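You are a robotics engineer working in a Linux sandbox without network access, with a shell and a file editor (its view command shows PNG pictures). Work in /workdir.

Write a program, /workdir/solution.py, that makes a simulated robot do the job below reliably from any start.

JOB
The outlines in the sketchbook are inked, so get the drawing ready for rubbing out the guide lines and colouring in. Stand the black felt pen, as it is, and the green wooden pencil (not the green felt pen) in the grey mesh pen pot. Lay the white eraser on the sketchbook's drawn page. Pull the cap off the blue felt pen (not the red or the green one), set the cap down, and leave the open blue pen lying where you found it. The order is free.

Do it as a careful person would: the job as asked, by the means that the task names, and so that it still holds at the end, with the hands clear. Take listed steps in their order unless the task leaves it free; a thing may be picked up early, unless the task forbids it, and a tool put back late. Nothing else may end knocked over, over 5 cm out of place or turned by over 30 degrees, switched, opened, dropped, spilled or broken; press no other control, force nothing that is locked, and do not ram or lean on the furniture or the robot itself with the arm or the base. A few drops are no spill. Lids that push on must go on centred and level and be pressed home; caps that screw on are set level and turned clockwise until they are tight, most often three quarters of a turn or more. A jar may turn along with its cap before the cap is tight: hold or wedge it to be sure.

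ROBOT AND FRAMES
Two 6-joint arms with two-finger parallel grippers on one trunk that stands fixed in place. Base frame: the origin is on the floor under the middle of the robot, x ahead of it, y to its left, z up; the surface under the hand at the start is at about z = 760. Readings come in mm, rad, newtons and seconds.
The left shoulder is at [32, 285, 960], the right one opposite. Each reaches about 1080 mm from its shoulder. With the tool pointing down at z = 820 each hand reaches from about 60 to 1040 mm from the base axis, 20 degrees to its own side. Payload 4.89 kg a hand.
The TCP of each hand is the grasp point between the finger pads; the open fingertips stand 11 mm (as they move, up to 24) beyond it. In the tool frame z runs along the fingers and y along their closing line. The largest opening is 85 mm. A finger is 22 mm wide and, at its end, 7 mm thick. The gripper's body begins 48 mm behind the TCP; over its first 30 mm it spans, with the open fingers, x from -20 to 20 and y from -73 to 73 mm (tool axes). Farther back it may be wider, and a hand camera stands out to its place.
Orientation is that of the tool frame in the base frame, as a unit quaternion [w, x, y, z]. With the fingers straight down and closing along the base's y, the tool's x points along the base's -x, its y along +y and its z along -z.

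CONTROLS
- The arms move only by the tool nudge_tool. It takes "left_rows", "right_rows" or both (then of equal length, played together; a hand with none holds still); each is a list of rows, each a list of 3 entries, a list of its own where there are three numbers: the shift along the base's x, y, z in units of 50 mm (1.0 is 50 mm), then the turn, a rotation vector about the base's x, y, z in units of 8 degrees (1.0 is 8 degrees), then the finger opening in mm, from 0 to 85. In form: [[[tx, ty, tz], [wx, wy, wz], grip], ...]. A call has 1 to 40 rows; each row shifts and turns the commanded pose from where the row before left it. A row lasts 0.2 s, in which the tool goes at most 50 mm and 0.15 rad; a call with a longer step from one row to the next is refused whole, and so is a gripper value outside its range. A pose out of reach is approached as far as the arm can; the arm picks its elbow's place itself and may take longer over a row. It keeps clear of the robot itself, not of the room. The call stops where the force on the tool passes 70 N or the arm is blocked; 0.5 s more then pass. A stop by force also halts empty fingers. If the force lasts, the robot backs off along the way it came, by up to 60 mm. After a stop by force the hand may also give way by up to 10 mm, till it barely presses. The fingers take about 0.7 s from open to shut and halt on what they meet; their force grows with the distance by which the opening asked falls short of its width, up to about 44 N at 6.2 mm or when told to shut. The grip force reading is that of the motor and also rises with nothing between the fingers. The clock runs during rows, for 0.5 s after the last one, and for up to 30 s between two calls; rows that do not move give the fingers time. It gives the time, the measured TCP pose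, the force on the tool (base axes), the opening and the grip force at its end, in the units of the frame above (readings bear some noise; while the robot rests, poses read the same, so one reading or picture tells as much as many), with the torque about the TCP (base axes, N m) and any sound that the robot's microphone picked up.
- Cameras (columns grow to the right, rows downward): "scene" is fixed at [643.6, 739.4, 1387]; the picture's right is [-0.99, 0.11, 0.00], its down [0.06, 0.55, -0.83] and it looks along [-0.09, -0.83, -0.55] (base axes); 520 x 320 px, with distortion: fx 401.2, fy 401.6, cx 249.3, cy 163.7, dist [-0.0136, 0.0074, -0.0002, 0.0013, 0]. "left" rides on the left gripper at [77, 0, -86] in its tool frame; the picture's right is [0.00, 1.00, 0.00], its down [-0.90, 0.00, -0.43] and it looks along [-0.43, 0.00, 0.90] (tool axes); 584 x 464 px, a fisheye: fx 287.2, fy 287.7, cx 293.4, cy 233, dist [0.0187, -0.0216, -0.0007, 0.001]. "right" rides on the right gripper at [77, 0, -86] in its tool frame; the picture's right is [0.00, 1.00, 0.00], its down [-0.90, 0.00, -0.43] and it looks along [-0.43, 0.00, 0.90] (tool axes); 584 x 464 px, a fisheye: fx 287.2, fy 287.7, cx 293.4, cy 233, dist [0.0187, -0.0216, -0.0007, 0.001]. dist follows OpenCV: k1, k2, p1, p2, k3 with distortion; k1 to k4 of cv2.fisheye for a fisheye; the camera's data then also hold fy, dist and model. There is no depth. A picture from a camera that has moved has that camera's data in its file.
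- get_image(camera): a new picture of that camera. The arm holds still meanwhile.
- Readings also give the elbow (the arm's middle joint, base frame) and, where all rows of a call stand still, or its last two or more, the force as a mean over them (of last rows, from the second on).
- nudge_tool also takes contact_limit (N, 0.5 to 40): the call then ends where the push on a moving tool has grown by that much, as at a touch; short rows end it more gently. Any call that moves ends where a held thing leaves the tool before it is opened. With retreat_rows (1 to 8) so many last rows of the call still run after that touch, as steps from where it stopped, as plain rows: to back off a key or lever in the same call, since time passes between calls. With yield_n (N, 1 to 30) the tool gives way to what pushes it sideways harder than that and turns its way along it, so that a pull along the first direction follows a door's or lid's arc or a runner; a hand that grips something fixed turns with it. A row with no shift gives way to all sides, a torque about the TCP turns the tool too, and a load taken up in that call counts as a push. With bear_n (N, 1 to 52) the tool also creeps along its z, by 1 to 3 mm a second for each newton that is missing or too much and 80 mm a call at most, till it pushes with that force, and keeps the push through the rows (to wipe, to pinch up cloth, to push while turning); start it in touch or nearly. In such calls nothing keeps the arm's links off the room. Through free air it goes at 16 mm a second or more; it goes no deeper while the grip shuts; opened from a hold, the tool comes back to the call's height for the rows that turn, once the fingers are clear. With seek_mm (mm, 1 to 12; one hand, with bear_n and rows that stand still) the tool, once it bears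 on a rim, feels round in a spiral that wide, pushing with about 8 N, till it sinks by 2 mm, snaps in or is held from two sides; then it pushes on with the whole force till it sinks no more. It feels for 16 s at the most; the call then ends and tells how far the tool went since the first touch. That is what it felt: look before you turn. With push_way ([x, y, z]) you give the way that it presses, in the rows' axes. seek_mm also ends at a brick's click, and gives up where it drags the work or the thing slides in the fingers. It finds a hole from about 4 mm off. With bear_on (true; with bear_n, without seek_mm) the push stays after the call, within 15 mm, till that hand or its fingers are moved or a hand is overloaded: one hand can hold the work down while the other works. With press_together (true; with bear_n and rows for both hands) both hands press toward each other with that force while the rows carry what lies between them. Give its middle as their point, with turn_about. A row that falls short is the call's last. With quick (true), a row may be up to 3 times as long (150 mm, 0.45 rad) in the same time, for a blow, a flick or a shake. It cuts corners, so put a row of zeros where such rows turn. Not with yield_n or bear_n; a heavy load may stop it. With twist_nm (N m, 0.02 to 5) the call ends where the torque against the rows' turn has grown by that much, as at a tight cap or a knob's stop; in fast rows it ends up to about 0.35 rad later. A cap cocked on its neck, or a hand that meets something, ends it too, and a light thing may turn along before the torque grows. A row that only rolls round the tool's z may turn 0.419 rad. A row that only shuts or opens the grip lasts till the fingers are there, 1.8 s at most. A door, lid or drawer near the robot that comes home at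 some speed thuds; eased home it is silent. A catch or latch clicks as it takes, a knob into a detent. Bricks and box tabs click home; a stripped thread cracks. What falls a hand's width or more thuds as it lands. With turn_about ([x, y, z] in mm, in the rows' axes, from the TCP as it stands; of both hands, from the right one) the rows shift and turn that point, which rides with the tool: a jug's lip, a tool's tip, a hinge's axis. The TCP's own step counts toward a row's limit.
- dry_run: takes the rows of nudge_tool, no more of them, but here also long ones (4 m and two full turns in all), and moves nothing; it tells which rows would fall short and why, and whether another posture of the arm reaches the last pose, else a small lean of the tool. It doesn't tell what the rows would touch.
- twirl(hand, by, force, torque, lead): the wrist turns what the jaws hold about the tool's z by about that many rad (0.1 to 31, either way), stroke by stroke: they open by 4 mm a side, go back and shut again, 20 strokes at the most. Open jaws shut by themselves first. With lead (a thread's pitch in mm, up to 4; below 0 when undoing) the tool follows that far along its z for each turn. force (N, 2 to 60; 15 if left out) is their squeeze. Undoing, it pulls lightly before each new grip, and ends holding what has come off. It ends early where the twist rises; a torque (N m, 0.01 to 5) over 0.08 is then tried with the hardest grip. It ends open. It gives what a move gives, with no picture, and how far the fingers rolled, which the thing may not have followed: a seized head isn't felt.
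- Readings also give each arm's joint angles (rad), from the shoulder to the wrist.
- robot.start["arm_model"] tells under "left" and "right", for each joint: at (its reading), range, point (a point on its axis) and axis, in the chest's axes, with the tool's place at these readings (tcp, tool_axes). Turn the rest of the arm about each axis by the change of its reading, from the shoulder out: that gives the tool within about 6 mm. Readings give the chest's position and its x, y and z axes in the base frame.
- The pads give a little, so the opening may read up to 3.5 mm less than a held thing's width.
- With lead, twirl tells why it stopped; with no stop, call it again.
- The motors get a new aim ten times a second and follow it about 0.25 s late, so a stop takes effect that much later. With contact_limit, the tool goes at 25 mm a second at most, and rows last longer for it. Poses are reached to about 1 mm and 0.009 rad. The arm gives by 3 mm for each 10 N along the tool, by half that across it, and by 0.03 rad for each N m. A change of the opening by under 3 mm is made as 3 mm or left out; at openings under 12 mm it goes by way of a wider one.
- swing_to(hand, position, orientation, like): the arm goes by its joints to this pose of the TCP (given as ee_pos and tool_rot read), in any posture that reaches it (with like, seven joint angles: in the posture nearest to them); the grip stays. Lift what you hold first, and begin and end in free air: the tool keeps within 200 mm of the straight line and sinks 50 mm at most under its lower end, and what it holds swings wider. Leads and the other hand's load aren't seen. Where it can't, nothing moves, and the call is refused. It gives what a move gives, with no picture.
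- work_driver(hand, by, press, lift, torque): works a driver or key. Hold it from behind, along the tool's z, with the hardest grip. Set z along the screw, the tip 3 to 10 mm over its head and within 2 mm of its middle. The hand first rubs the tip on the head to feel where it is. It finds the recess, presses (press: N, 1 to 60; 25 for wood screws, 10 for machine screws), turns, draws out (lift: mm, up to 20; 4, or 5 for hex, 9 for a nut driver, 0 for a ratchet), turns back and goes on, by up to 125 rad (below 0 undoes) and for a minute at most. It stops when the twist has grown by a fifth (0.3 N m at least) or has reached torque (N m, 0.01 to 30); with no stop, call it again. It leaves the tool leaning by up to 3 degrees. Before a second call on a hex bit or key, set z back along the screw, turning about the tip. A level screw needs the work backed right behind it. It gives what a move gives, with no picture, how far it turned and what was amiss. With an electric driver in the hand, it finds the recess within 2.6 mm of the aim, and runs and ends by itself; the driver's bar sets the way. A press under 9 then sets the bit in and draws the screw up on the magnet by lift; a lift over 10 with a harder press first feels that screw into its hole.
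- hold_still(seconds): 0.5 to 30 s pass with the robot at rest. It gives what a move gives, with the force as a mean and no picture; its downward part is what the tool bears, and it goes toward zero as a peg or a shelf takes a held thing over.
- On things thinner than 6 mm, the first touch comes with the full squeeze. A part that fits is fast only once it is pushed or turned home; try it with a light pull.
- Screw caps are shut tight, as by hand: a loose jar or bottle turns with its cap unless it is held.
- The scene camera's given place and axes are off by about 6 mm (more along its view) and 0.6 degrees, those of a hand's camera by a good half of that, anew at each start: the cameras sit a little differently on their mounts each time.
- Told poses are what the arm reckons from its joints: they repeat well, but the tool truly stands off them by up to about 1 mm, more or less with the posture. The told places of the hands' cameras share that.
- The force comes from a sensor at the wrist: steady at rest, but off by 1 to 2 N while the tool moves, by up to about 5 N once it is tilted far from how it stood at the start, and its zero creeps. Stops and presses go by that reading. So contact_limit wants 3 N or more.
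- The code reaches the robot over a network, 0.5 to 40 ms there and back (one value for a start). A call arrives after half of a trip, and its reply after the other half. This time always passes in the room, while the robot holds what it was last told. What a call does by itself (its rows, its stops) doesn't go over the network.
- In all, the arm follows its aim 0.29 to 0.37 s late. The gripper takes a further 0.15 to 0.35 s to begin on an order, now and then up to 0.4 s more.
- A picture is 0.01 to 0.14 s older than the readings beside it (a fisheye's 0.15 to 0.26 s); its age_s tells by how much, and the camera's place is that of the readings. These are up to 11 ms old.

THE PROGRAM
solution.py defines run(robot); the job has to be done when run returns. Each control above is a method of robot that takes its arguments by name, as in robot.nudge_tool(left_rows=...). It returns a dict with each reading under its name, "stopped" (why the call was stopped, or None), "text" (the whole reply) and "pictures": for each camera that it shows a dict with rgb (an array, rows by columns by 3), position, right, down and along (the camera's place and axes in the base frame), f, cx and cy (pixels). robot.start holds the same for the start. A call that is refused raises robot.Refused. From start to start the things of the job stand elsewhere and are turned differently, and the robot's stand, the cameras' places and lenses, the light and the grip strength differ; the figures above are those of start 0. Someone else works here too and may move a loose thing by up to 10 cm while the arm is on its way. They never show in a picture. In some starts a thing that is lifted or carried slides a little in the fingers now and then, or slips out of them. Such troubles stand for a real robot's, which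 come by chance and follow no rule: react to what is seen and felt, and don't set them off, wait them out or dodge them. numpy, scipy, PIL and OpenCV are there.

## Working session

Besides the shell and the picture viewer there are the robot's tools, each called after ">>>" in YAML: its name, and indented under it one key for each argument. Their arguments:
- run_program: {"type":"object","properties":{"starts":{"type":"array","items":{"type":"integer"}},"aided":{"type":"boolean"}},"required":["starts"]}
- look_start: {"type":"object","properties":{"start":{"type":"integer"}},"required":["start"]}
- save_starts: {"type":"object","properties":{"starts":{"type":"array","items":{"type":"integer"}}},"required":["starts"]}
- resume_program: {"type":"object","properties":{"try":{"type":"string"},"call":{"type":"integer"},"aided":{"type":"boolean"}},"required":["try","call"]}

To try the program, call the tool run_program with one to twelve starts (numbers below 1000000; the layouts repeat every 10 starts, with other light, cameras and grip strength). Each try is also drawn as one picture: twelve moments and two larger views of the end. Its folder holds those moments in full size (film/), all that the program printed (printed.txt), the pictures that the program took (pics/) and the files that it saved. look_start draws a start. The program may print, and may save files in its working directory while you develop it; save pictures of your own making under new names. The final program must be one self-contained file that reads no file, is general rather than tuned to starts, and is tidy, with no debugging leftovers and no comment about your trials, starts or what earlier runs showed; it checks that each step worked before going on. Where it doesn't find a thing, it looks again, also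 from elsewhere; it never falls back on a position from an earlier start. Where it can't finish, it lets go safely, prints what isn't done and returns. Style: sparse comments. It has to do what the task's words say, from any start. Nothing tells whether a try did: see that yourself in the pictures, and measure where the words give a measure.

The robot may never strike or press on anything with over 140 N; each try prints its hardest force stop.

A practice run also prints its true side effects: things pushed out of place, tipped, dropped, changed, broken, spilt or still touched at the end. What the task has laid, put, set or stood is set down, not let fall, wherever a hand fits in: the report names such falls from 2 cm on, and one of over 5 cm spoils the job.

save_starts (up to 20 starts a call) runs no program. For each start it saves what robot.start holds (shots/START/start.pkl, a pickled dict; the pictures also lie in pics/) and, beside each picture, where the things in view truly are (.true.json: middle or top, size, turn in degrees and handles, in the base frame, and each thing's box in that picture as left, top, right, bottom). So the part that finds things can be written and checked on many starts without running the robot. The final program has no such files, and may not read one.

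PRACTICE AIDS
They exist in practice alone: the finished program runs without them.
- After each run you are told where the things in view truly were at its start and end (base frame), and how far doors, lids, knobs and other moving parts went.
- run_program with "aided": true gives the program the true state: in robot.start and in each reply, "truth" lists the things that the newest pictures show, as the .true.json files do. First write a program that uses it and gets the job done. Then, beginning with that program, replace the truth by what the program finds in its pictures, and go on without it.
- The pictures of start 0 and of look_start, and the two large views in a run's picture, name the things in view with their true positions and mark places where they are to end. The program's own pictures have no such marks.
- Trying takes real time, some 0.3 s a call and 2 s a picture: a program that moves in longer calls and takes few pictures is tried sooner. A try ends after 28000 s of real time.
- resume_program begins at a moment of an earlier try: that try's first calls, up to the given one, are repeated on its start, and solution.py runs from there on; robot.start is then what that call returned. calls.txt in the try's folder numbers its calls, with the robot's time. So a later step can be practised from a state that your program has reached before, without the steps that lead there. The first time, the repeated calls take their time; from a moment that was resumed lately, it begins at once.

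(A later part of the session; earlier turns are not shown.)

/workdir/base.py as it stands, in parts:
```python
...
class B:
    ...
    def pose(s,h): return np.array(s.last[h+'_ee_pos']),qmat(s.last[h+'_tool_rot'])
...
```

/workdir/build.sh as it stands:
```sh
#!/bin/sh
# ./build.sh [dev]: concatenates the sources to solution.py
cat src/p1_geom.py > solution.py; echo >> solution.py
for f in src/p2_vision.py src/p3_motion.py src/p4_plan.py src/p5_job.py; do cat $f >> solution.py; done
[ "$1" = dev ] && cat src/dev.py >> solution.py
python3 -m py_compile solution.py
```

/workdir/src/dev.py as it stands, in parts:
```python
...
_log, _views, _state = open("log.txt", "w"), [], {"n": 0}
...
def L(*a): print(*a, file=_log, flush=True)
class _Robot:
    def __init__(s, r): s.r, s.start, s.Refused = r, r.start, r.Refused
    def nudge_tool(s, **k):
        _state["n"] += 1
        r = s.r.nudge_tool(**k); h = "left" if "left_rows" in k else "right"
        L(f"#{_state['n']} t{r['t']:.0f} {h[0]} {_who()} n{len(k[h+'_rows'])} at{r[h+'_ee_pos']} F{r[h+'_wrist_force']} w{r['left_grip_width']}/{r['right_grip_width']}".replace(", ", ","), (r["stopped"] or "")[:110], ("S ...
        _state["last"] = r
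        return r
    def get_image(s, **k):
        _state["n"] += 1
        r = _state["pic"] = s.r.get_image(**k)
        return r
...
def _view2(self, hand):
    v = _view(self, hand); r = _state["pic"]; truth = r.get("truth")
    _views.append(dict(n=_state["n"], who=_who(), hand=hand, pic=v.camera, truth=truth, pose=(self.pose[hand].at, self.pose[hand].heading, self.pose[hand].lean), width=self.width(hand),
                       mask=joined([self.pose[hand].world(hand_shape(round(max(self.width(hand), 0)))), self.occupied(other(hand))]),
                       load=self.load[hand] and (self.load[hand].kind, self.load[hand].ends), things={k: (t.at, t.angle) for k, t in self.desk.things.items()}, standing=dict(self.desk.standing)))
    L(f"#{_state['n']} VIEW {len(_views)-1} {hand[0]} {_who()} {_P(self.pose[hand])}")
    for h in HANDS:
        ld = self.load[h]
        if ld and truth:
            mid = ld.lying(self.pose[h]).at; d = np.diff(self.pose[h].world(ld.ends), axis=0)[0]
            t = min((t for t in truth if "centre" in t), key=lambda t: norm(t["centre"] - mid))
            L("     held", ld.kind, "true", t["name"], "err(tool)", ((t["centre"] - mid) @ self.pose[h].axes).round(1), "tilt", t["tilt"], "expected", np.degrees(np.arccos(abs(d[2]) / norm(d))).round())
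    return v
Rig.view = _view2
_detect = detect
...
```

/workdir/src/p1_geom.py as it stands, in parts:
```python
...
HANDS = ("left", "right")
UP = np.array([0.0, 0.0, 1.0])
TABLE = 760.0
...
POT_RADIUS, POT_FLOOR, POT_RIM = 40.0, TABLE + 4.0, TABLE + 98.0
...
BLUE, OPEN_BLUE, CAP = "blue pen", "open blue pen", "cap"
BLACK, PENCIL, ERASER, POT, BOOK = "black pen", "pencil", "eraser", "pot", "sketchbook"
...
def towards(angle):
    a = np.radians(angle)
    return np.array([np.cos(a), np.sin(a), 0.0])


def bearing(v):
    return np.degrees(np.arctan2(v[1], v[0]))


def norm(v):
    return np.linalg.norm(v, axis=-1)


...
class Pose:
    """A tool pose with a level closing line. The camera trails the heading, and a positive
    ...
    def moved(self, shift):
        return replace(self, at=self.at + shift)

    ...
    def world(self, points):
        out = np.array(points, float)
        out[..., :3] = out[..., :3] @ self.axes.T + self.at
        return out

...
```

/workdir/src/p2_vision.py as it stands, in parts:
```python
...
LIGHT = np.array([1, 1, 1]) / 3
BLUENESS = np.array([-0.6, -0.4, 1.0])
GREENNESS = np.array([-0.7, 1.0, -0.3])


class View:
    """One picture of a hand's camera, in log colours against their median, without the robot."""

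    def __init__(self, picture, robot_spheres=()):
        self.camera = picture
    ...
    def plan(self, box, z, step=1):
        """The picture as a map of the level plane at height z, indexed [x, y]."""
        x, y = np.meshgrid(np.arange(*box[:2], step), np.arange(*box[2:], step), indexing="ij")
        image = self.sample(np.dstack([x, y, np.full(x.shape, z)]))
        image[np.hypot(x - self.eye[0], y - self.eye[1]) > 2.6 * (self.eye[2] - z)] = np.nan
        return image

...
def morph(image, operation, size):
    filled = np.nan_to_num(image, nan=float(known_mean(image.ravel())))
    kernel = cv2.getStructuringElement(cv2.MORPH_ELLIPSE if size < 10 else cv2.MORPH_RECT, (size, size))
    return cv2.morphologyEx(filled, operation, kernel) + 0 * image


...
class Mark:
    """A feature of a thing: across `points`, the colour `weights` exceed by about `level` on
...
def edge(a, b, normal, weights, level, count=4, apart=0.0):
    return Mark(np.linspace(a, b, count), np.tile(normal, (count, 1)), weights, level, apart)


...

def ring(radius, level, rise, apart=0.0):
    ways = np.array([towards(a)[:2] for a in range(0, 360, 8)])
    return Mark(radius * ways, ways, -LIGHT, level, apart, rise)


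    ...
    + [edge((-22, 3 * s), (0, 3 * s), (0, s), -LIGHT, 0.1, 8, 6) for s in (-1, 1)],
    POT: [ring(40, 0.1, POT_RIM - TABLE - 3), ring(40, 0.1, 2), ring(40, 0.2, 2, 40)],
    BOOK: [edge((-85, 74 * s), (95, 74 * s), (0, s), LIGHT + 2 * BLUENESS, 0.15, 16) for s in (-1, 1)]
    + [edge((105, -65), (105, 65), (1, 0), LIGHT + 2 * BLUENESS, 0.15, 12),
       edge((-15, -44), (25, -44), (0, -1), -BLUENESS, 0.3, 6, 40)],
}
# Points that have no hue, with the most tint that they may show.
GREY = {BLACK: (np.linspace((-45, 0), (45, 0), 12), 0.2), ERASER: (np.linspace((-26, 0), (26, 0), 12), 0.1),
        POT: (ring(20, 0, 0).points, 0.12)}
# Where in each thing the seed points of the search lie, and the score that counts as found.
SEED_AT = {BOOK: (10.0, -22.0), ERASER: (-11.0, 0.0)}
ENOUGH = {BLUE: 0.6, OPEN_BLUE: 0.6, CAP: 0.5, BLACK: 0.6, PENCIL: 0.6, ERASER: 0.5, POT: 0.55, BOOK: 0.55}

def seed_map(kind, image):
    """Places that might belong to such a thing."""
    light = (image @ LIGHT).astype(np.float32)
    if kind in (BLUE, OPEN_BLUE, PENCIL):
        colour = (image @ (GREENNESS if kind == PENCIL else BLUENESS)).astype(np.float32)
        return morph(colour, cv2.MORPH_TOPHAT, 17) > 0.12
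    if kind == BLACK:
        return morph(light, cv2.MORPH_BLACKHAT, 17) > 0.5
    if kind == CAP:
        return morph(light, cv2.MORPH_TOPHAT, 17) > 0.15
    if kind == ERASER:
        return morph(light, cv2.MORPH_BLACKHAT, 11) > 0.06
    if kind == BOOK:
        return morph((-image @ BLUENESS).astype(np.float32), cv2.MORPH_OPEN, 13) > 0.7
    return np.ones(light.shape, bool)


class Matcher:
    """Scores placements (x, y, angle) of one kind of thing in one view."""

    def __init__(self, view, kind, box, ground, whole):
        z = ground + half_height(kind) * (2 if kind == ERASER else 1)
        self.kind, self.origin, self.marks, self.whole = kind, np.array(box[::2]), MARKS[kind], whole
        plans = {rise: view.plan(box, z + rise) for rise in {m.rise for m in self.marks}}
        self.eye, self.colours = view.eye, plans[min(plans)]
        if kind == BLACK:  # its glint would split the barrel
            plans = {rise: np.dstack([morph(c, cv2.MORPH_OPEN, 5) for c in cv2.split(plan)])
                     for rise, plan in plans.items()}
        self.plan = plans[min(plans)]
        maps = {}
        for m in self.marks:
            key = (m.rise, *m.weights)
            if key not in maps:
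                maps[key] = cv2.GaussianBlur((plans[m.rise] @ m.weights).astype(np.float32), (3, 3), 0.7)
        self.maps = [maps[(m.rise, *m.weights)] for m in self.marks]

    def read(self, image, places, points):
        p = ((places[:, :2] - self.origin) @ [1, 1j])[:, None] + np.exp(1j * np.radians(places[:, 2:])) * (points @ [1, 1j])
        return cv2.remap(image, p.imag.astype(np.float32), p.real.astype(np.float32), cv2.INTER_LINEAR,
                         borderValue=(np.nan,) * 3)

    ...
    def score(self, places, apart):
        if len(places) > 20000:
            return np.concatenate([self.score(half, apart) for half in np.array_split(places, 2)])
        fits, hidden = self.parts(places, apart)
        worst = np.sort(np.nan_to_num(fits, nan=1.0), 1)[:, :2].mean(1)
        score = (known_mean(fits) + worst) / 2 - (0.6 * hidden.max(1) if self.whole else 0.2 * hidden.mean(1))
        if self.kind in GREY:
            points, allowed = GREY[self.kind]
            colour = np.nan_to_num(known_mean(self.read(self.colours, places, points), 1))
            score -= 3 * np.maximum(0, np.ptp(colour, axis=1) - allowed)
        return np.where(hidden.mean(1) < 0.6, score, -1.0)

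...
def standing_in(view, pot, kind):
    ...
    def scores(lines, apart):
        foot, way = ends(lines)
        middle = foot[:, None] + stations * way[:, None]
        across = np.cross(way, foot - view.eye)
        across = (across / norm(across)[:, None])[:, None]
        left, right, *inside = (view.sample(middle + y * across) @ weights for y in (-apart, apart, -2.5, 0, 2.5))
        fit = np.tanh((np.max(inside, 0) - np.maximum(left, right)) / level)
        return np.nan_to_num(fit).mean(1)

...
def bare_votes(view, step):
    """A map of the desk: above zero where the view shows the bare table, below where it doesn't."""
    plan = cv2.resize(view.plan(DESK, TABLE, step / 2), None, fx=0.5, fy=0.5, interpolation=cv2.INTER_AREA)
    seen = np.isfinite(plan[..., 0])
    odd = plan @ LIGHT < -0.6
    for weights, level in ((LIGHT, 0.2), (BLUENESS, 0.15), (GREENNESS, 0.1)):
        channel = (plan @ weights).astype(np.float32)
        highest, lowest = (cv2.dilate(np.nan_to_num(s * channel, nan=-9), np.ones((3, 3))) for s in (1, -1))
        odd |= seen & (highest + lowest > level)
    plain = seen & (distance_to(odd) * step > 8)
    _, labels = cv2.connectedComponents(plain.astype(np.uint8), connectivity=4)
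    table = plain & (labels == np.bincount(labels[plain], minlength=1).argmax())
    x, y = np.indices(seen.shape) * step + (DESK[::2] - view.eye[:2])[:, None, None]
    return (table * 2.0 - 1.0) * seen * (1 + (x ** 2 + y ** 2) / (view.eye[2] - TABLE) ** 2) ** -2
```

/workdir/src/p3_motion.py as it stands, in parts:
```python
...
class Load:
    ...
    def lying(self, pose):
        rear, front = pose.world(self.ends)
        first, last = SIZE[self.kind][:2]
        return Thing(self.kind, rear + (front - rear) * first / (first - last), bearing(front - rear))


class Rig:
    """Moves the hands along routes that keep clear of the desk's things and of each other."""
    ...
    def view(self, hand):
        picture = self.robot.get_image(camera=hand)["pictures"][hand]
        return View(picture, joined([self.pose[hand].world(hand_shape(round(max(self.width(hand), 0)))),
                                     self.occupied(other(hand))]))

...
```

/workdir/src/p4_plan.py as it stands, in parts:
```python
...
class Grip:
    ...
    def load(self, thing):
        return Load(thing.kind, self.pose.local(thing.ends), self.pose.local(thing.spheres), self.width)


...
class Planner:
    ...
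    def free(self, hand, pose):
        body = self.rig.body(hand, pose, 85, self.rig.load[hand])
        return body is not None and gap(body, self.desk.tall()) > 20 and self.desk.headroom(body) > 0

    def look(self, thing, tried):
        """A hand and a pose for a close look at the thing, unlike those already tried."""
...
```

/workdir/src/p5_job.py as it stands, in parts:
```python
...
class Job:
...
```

View /workdir/tmp/m.png

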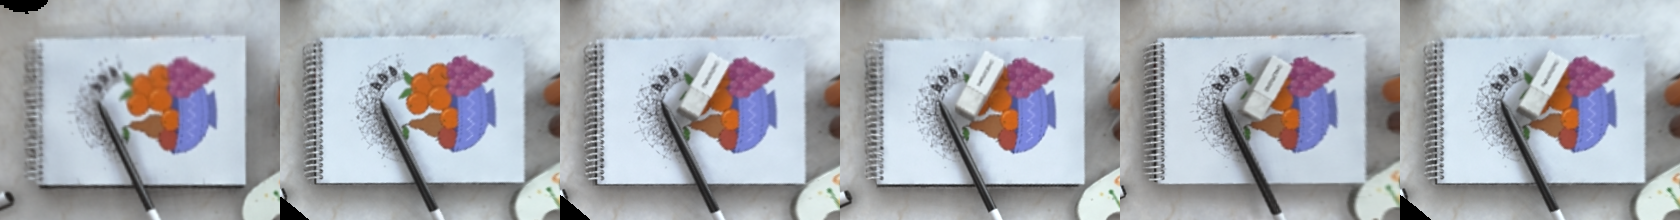

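```bash
cd /workdir; export PYTHONPATH=$PYTHONPATH:/workdir; python3 - <<'E'
s=open('src/p2_vision.py').read()
s=s.replace('''GREENNESS = np.array([-0.7, 1.0, -0.3])
''','''GREENNESS = np.array([-0.7, 1.0, -0.3])
TINT = np.zeros(3)  # stands for any hue


def channel(colours, weights):
    return (colours @ weights if weights.any() else np.ptp(colours, axis=-1)).astype(np.float32)
''')
s=s.replace('''def ring(radius, level, rise, apart=0.0):
    ways = np.array([towards(a)[:2] for a in range(0, 360, 8)])
    return Mark(radius * ways, ways, -LIGHT, level, apart, rise)''','''def ring(middle, radius, weights, level, apart=0.0, rise=0.0):
    ways = np.array([towards(a)[:2] for a in range(0, 360, 8)])
    return Mark(middle + radius * ways, ways, weights, level, apart, rise)''')
s=s.replace("POT: [ring(40, 0.1, POT_RIM - TABLE - 3), ring(40, 0.1, 2), ring(40, 0.2, 2, 40)],","POT: [ring(0, 40, -LIGHT, 0.1, rise=POT_RIM - TABLE - 3), ring(0, 40, -LIGHT, 0.1, rise=2),\n          ring(0, 40, -LIGHT, 0.2, 40, rise=2)],")
s=s.replace("""12),
       edge((-15, -44), (25, -44), (0, -1), -BLUENESS, 0.3, 6, 40)],""","""12), ring((33, -3), 44, TINT, 0.25, 40)],""")
s=s.replace("ring(20, 0, 0).points","ring(0, 20, TINT, 0).points").replace("BOOK: (10.0, -22.0)","BOOK: (33.0, -3.0)")
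a=s.index('def seed_map'); b=s.index('class Matcher')
s=s[:a]+'''def seed_map(kind, image):
    """Places that might belong to such a thing."""
    if kind in (BLUE, OPEN_BLUE, PENCIL):
        return morph(channel(image, GREENNESS if kind == PENCIL else BLUENESS), cv2.MORPH_TOPHAT, 17) > 0.12
    if kind == BLACK:
        return morph(channel(image, LIGHT), cv2.MORPH_BLACKHAT, 17) > 0.5
    if kind == CAP:
        return morph(channel(image, LIGHT), cv2.MORPH_TOPHAT, 17) > 0.15
    if kind == ERASER:
        return morph(channel(image, LIGHT), cv2.MORPH_BLACKHAT, 11) > 0.06
    if kind == BOOK:
        return cv2.blur(np.float32(channel(image, TINT) > 0.35), (61, 61)) > 0.45
    return np.ones(image.shape[:2], bool)


'''+s[b:]
s=s.replace("cv2.GaussianBlur((plans[m.rise] @ m.weights).astype(np.float32), (3, 3), 0.7)","cv2.GaussianBlur(channel(plans[m.rise], m.weights), (3, 3), 0.7)")
s=s.replace("np.ptp(colour, axis=1) - allowed","channel(colour, TINT) - allowed")
s=s.replace('''        channel = (plan @ weights).astype(np.float32)
        highest, lowest = (cv2.dilate(np.nan_to_num(s * channel, nan=-9), np.ones((3, 3))) for s in (1, -1))''','''        highest, lowest = (cv2.dilate(np.nan_to_num(s * channel(plan, weights), nan=-9), np.ones((3, 3)))
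                           for s in (1, -1))''')
s=s.replace('''        across = (across / norm(across)[:, None])[:, None]
''','''        end_on = norm(across) < 0.25 * norm(foot - view.eye)
        across = (across / norm(across)[:, None])[:, None]
''').replace("return np.nan_to_num(fit).mean(1)","return np.nan_to_num(fit).mean(1) - end_on")
open('src/p2_vision.py','w').write(s)
s=open('src/dev.py').read()
s=s.replace('''        _state["last"] = r
''','''        _state["last"] = r
        _held(r.get("truth"))
''')
a=s.index("    for h in HANDS:\n        ld = self.load[h]");b=s.index("    return v\nRig.view")
s=s[:a]+"    _held(truth)\n"+s[b:]
s=s.replace('''class _Robot:''','''_seen = []
def _held(truth):
    rig = _state.get("rig")
    if not rig or not truth: return
    for h in HANDS:
        ld = rig.load[h]
        if ld:
            mid = ld.lying(rig.pose[h]).at; d = np.diff(rig.pose[h].world(ld.ends), axis=0)[0]
            t = min((t for t in truth if "centre" in t), key=lambda t: norm(t["centre"] - mid), default=None)
            if t and norm(t["centre"] - mid) < 60:
                L("     held", ld.kind, "|", t["name"], "err(tool)", ((t["centre"] - mid) @ rig.pose[h].axes).round(1), "tilt", t["tilt"], "exp", np.degrees(np.arccos(d[2] / norm(d))).round())
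_init = Rig.__init__
def _init2(self, *a): _init(self, *a); _state["rig"] = self
Rig.__init__ = _init2
_there = still_there
def still_there(view, thing):
    r = _there(view, thing); L(f"     there {thing.kind} {r:.2f}"); return r
_standing = standing_in
def standing_in(view, pot, kind):
    r = _standing(view, pot, kind); L(f"     standing {kind} {r[0]:.2f} {(r[1] - pot.at).round().tolist()}"); return r
_into = Job.look_into_pot
def _into2(self):
    _into(self)
    if EXTRA and self.desk.standing and len(self.desk.standing) > _state.get("extra", 0):
        _state["extra"] = len(self.desk.standing); pot = self.desk.things[POT]
        for turn in (-40, 50):
            p = Pose(np.zeros(3), bearing(pot.at - self.rig.arms["left"].base) + turn, 22); p = p.moved(pot.at + 60 * UP - p.world((17, 0, 150)))
            if self.plan.free("left", p): self.look("left", p)
Job.look_into_pot = _into2
EXTRA = True
class _Robot:''')
open('src/dev.py','w').write(s)
E
./build.sh; python3 rtest.py 004 | grep 'book\|penci'; python3 vtest.py BOOK;  ./build.sh dev
```

```text
004.6/8 pot [619.25 470.  ] 0.90 black 0.67 penci 0.03
004.6/9 book [923.35643085 -70.22324742] 68.5 0.54
004.6/11 book [923.60643085 -70.97324742] 68.5 0.84
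004.6/14 book [922.85643085 -69.47324742] 68.75 0.83
004.6/15 book [922.10643085 -70.22324742] 68.75 0.79
004.6/16 book [923.60643085 -68.97324742] 68.5 0.89
004.6/23 book [923.10643085 -69.97324742] 68.75 0.78
004.6/24 pot [618.75 470.25] 0.90 black 0.66 penci 0.04
004.6/26 pencil there 0.74; moved along 0.19 0.22 0.35 0.27 across -0.09
004.6/30 pot [617.75 469.5 ] 0.90 black 0.65 penci* 0.85
004.6/31 pot [618.   469.25] 0.89 black 0.70 penci* 0.87
004.6/32 book [923.35643085 -69.72324742] 68.75 0.54
004.6/35 pot [618.   469.25] 0.89 black 0.71 penci* 0.86
004.6/41 pot [618.25 469.  ] 0.94 black* 0.68 penci* 0.71
0: L1 0.71(-4,7,0) R1 x-0.15 L2 x0.33 L3 0.93(0,-0,-0) R2 0.66(2,6,0) E1 x-0.11 P1 x0.23 P2 None
1: L1 0.71(-1,-2,-1) R1 x-0.13 L2 x0.30 L3 0.92(-0,-4,-1) R2 0.68(3,4,0) E1 x0.15 P1 MISS0.26 P2 x0.26
2: L1 0.20(0,-11,0) R1 x-0.17 L2 x0.31 L3 0.86(-1,-6,-0) R2 0.56(-3,-3,-0) E1 None P1 x0.27 P2 x0.28
3: L1 0.28(-6,9,2) R1 x-0.22 L2 x0.32 L3 0.80(-4,3,-0) R2 0.43(3,4,-0) E1 0.32(-5,3,-1) P1 0.40(-8,7,-0) P2 x-0.10
4: L1 MISS0.06 R1 x-0.03 L2 0.38(-2,-2,-1) L3 0.90(4,-2,-0) R2 MISS0.21 E1 MISS-0.11 P1 x0.19 P2 x0.25
5: L1 MISS0.14 R1 x-0.01 L2 0.40(3,-2,-0) L3 0.74(4,-3,0) R2 0.23(-9,-0,0) E1 None P1 0.46(3,2,-2) P2 x-0.10
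6: L1 0.51(1,2,-1) R1 x-0.16 L2 x0.33 L3 0.91(2,-3,0) R2 0.46(-4,-2,-0) E1 x-0.11 P1 MISS0.09 P2 x0.06
7: L1 x-0.05 R1 x-0.14 L2 MISS0.28 L3 0.74(-1,1,-0) R2 MISS0.21 E1 MISS0.13 P1 MISS-1.00 P2 x-0.01
8: L1 MISS0.33 R1 x-0.21 L2 x0.39 L3 0.87(-3,-2,-1) R2 0.47(-2,2,-1) E1 None P1 MISS0.27 P2 x0.22
9: L1 0.42(-6,8,-2) R1 x-1.00 L2 x0.37 L3 0.80(3,5,-0) R2 0.64(2,2,-0) E1 0.33(-2,6,-2) P1 MISS0.32 P2 x0.31
50.202916860580444
```

>>> run_program:
  starts: [0,1,2,7]
  aided: true

```text
start 0: the program ran to its end; ended at 295 s after 129 calls; force stops 0; side effects: none; picture: runs/005_start0/film.png
truly, at the start (base frame, mm): felt pen middle [868.0, -109.0, 781.0], turned -137.0 degrees; pen pot top [625.0, 204.0, 764.0], turned 10.0 degrees; drawing pencil middle [555.0, -400.0, 764.0], turned -90.0 degrees; eraser middle [546.0, 220.0, 766.0], turned -78.0 degrees; sketchbook middle [924.0, -126.0, 770.0], turned -111.0 degrees; felt pen middle [621.0, -48.0, 765.0], turned 0.0 degrees; pen pot middle [625.0, 204.0, 809.0], turned 10.0 degrees; paint jar lid middle [838.0, -302.0, 799.0], turned -73.0 degrees; pen cap middle [781.0, -232.0, 765.0], turned -43.0 degrees; red paint jar middle [838.0, -302.0, 781.0], turned -73.0 degrees; pen cap middle [621.0, 19.0, 765.0], turned 0.0 degrees; paint jar lid middle [871.0, -319.0, 799.0], turned -113.0 degrees; mobile phone middle [830.0, -467.0, 765.0], turned -127.0 degrees; violet paint jar middle [871.0, -319.0, 781.0], turned -113.0 degrees; water spray trigger middle [740.0, -700.0, 940.0], turned to -0.0 degrees (shut 0.0, open 20.0); paint jar lid middle [907.0, -335.0, 766.0], turned -70.0 degrees
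truly, at the end (base frame, mm): felt pen middle [622.0, 211.0, 825.0], turned 85.0 degrees; pen pot top [626.0, 203.0, 764.0], turned 11.0 degrees; drawing pencil middle [603.0, 215.0, 843.0], turned 153.0 degrees; eraser middle [904.0, -128.0, 782.0], turned -171.0 degrees; sketchbook middle [924.0, -126.0, 770.0], turned -111.0 degrees; felt pen middle [620.0, -49.0, 765.0], turned 0.0 degrees; pen pot middle [626.0, 203.0, 809.0], turned 11.0 degrees; water spray trigger middle [740.0, -700.0, 940.0], turned to -0.0 degrees (shut 0.0, open 20.0); water spray middle [735.0, -730.0, 872.0], turned -100.0 degrees; mobile phone middle [830.0, -467.0, 765.0], turned -127.0 degrees
truly, parts that move: water spray trigger turns from 0 (shut) to 20 (open) degrees: -0 at the start, -0 to -0 on the way, -0 at the end; lamp head turns from 0 (shut) to 75 (open) degrees: -0 at the start, -0 to -0 on the way, -0 at the end; painted page turns from 0 (shut) to 181 (open) degrees: -0 at the start, -0 to -0 on the way, -0 at the end; second page turns from 0 (shut) to 181 (open) degrees: -0 at the start, -0 to -0 on the way, -0 at the end; third page turns from 0 (shut) to 181 (open) degrees: -0 at the start, -0 to -0 on the way, -0 at the end
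laying the eraser on the page: the eraser is no longer where it was
Done.

start 1: the program ran to its end; ended at 189 s after 75 calls; force stops 0; side effects: none; picture: runs/005_start1/film.png
truly, at the start (base frame, mm): felt pen middle [868.0, -109.0, 781.0], turned -137.0 degrees; pen pot top [664.0, 430.0, 764.0], turned 151.0 degrees; drawing pencil middle [555.0, -400.0, 764.0], turned -90.0 degrees; eraser middle [610.0, 284.0, 766.0], turned -134.0 degrees; sketchbook middle [924.0, -126.0, 770.0], turned -111.0 degrees; felt pen middle [621.0, -49.0, 765.0], turned 0.0 degrees; pen pot middle [664.0, 430.0, 809.0], turned 151.0 degrees; pen cap middle [621.0, 19.0, 765.0], turned 0.0 degrees; pen cap middle [781.0, -232.0, 765.0], turned -43.0 degrees; paint jar lid middle [838.0, -302.0, 799.0], turned -73.0 degrees; paint palette middle [863.0, 122.0, 764.0], turned -90.0 degrees; red paint jar middle [838.0, -302.0, 781.0], turned -73.0 degrees; paint jar lid middle [871.0, -320.0, 799.0], turned -113.0 degrees; violet paint jar middle [871.0, -320.0, 781.0], turned -113.0 degrees; pen cap middle [977.0, 332.0, 765.0], turned 172.0 degrees; ruler middle [880.0, 545.0, 761.0], turned -2.0 degrees
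truly, at the end (base frame, mm): felt pen middle [660.0, 437.0, 826.0], turned -156.0 degrees; pen pot top [664.0, 430.0, 764.0], turned 151.0 degrees; drawing pencil middle [555.0, -400.0, 764.0], turned -90.0 degrees; eraser middle [661.0, 127.0, 766.0], turned -145.0 degrees; sketchbook middle [924.0, -126.0, 770.0], turned -111.0 degrees; felt pen middle [617.0, -53.0, 765.0], turned 45.0 degrees; pen cap middle [569.0, -6.0, 765.0], turned 45.0 degrees; paint palette middle [863.0, 122.0, 764.0], turned -90.0 degrees; paint jar lid middle [967.0, 31.0, 799.0], turned -82.0 degrees; brown paint jar middle [967.0, 31.0, 781.0], turned -82.0 degrees; pen pot middle [664.0, 430.0, 809.0], turned 151.0 degrees; painted page middle [922.0, -118.0, 776.0], turned to -0.0 degrees (shut 0.0, open 181.0); second page middle [922.0, -118.0, 776.0], turned to -0.0 degrees (shut 0.0, open 181.0); third page middle [922.0, -118.0, 775.0], turned to -0.0 degrees (shut 0.0, open 181.0); paint jar lid middle [998.0, 14.0, 799.0], turned -114.0 degrees; orange paint jar middle [998.0, 14.0, 781.0], turned -114.0 degrees
truly, parts that move: lamp head turns from 0 (shut) to 75 (open) degrees: -0 at the start, -0 to -0 on the way, -0 at the end; painted page turns from 0 (shut) to 181 (open) degrees: -0 at the start, -0 to -0 on the way, -0 at the end; second page turns from 0 (shut) to 181 (open) degrees: -0 at the start, -0 to -0 on the way, -0 at the end; third page turns from 0 (shut) to 181 (open) degrees: -0 at the start, -0 to -0 on the way, -0 at the end; water spray trigger turns from 0 (shut) to 20 (open) degrees: -0 at the start, -0 to -0 on the way, -0 at the end
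uncapping the blue pen: the cap slipped out of the right hand
oute, goal, step=25.0 if self.load[hand] else 42.0)
    ~~~~~~~~~^^^^^^^^^^^^^^^^^^^^^^^^^^^^^^^^^^^^^^^^^^^^^^^^^^^^^^^^^^^^
  File "solution.py", line 670, in move
    stopped = self.play(hand, self.paced(hand, keys, step) + [keys[-1]])
  File "solution.py", line 635, in play
    self.reading = self.robot.nudge_tool(**{hand + "_rows": rows}, **options)
                   ~~~~~~~~~~~~~~~~~~~~~^^^^^^^^^^^^^^^^^^^^^^^^^^^^^^^^^^^^^
  File "solution.py", line 1409, in nudge_tool
    _held(r.get("truth"))
    ~~~~~^^^^^^^^^^^^^^^^
  File "solution.py", line 1382, in _held
    L("     held", ld.kind, "|", t["name"], "err(tool)", ((t["centre"] - mid) @ rig.pose[h].axes).round(1), "tilt", t["tilt"], "exp", np.degrees(np.arccos(d[2] / norm(d))).round())
                                                                                                                    ~^^^^^^^^
KeyError: 'tilt'

start 2: the program ran to its end; ended at 319 s after 136 calls; force stops 0; side effects: none; picture: runs/005_start2/film.png
truly, at the start (base frame, mm): felt pen middle [918.0, -59.0, 781.0], turned -137.0 degrees; pen pot top [652.0, 204.0, 764.0], turned -172.0 degrees; drawing pencil middle [605.0, -350.0, 764.0], turned -90.0 degrees; eraser middle [745.0, 145.0, 766.0], turned 175.0 degrees; sketchbook middle [974.0, -76.0, 770.0], turned -111.0 degrees; felt pen middle [671.0, 1.0, 765.0], turned 0.0 degrees; pen pot middle [652.0, 204.0, 809.0], turned -172.0 degrees; pen cap middle [671.0, 69.0, 765.0], turned 0.0 degrees; water spray trigger middle [790.0, -650.0, 940.0], turned to -0.0 degrees (shut 0.0, open 20.0); paint jar lid middle [888.0, -252.0, 799.0], turned -73.0 degrees; mobile phone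 middle [880.0, -417.0, 765.0], turned -127.0 degrees; paint jar lid middle [921.0, -270.0, 799.0], turned -113.0 degrees; red paint jar middle [888.0, -252.0, 781.0], turned -73.0 degrees; pen cap middle [831.0, -182.0, 765.0], turned -43.0 degrees; violet paint jar middle [921.0, -270.0, 781.0], turned -113.0 degrees; water spray middle [785.0, -680.0, 872.0], turned -100.0 degrees
truly, at the end (base frame, mm): felt pen middle [659.0, 223.0, 831.0], turned 43.0 degrees; pen pot top [652.0, 204.0, 764.0], turned -172.0 degrees; drawing pencil middle [647.0, 219.0, 836.0], turned -95.0 degrees; eraser middle [745.0, 145.0, 766.0], turned 175.0 degrees; sketchbook middle [974.0, -76.0, 770.0], turned -111.0 degrees; felt pen middle [668.0, 0.0, 765.0], turned 0.0 degrees; pen pot middle [652.0, 204.0, 809.0], turned -172.0 degrees; water spray middle [785.0, -680.0, 872.0], turned -100.0 degrees
truly, parts that move: water spray trigger turns from 0 (shut) to 20 (open) degrees: -0 at the start, -0 to -0 on the way, -0 at the end; painted page turns from 0 (shut) to 181 (open) degrees: -0 at the start, -0 to -0 on the way, -0 at the end; second page turns from 0 (shut) to 181 (open) degrees: -0 at the start, -0 to -0 on the way, -0 at the end; third page turns from 0 (shut) to 181 (open) degrees: -0 at the start, -0 to -0 on the way, -0 at the end
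laying the eraser on the page: the eraser is no longer where it was
laying the eraser on the page: the eraser is no longer where it was
laying the eraser on the page: the eraser is no longer where it was
laying the eraser on the page: the eraser is no longer where it was
Not done: laying the eraser on the page

start 7: the program ran to its end; ended at 321 s after 134 calls; force stops 0; side effects: none; picture: runs/005_start7/film.png
truly, at the start (base frame, mm): felt pen middle [968.0, -9.0, 781.0], turned -137.0 degrees; pen pot top [730.0, 505.0, 764.0], turned 140.0 degrees; drawing pencil middle [655.0, -300.0, 764.0], turned -90.0 degrees; eraser middle [780.0, -40.0, 766.0], turned 71.0 degrees; sketchbook middle [1024.0, -26.0, 770.0], turned -111.0 degrees; felt pen middle [721.0, 51.0, 765.0], turned 0.0 degrees; pen cap middle [721.0, 119.0, 765.0], turned 0.0 degrees; pen pot middle [730.0, 505.0, 809.0], turned 140.0 degrees; paint palette middle [963.0, 222.0, 764.0], turned -90.0 degrees; pen cap middle [881.0, -132.0, 765.0], turned -43.0 degrees
truly, at the end (base frame, mm): felt pen middle [723.0, 524.0, 832.0], turned 81.0 degrees; pen pot top [730.0, 505.0, 764.0], turned 140.0 degrees; drawing pencil middle [718.0, 494.0, 836.0], turned 8.0 degrees; eraser middle [1005.0, -10.0, 782.0], turned 30.0 degrees; sketchbook middle [1024.0, -26.0, 770.0], turned -111.0 degrees; felt pen middle [725.0, 51.0, 764.0], turned 179.0 degrees; pen pot middle [730.0, 505.0, 809.0], turned 140.0 degrees; water spray trigger middle [840.0, -600.0, 940.0], turned to -0.0 degrees (shut 0.0, open 20.0); water spray middle [835.0, -630.0, 872.0], turned -100.0 degrees
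truly, parts that move: water spray trigger turns from 0 (shut) to 20 (open) degrees: -0 at the start, -0 to -0 on the way, -0 at the end; painted page turns from 0 (shut) to 181 (open) degrees: -0 at the start, -0 to -0 on the way, -0 at the end; second page turns from 0 (shut) to 181 (open) degrees: -0 at the start, -0 to -0 on the way, -0 at the end; third page turns from 0 (shut) to 181 (open) degrees: -0 at the start, -0 to -0 on the way, -0 at the end
Done.
```

```bash
cd /workdir; ls; wc -l src/*.py; ls runs
```

```text
__pycache__
base.py
build.sh
fp.py
mont.py
pics
ptest.py
rtest.py
runs
shots
solution.py
src
start0
tmp
tools_show.py
vshow.py
vtest.py
   83 src/dev.py
  221 src/p1_geom.py
  292 src/p2_vision.py
  246 src/p3_motion.py
  255 src/p4_plan.py
  348 src/p5_job.py
 1445 total
002_start0
003_start0
003_start1
003_start2
003_start3
003_start4
003_start5
003_start6
003_start7
003_start8
003_start9
004_start6
005_start0
005_start1
005_start2
005_start7
```

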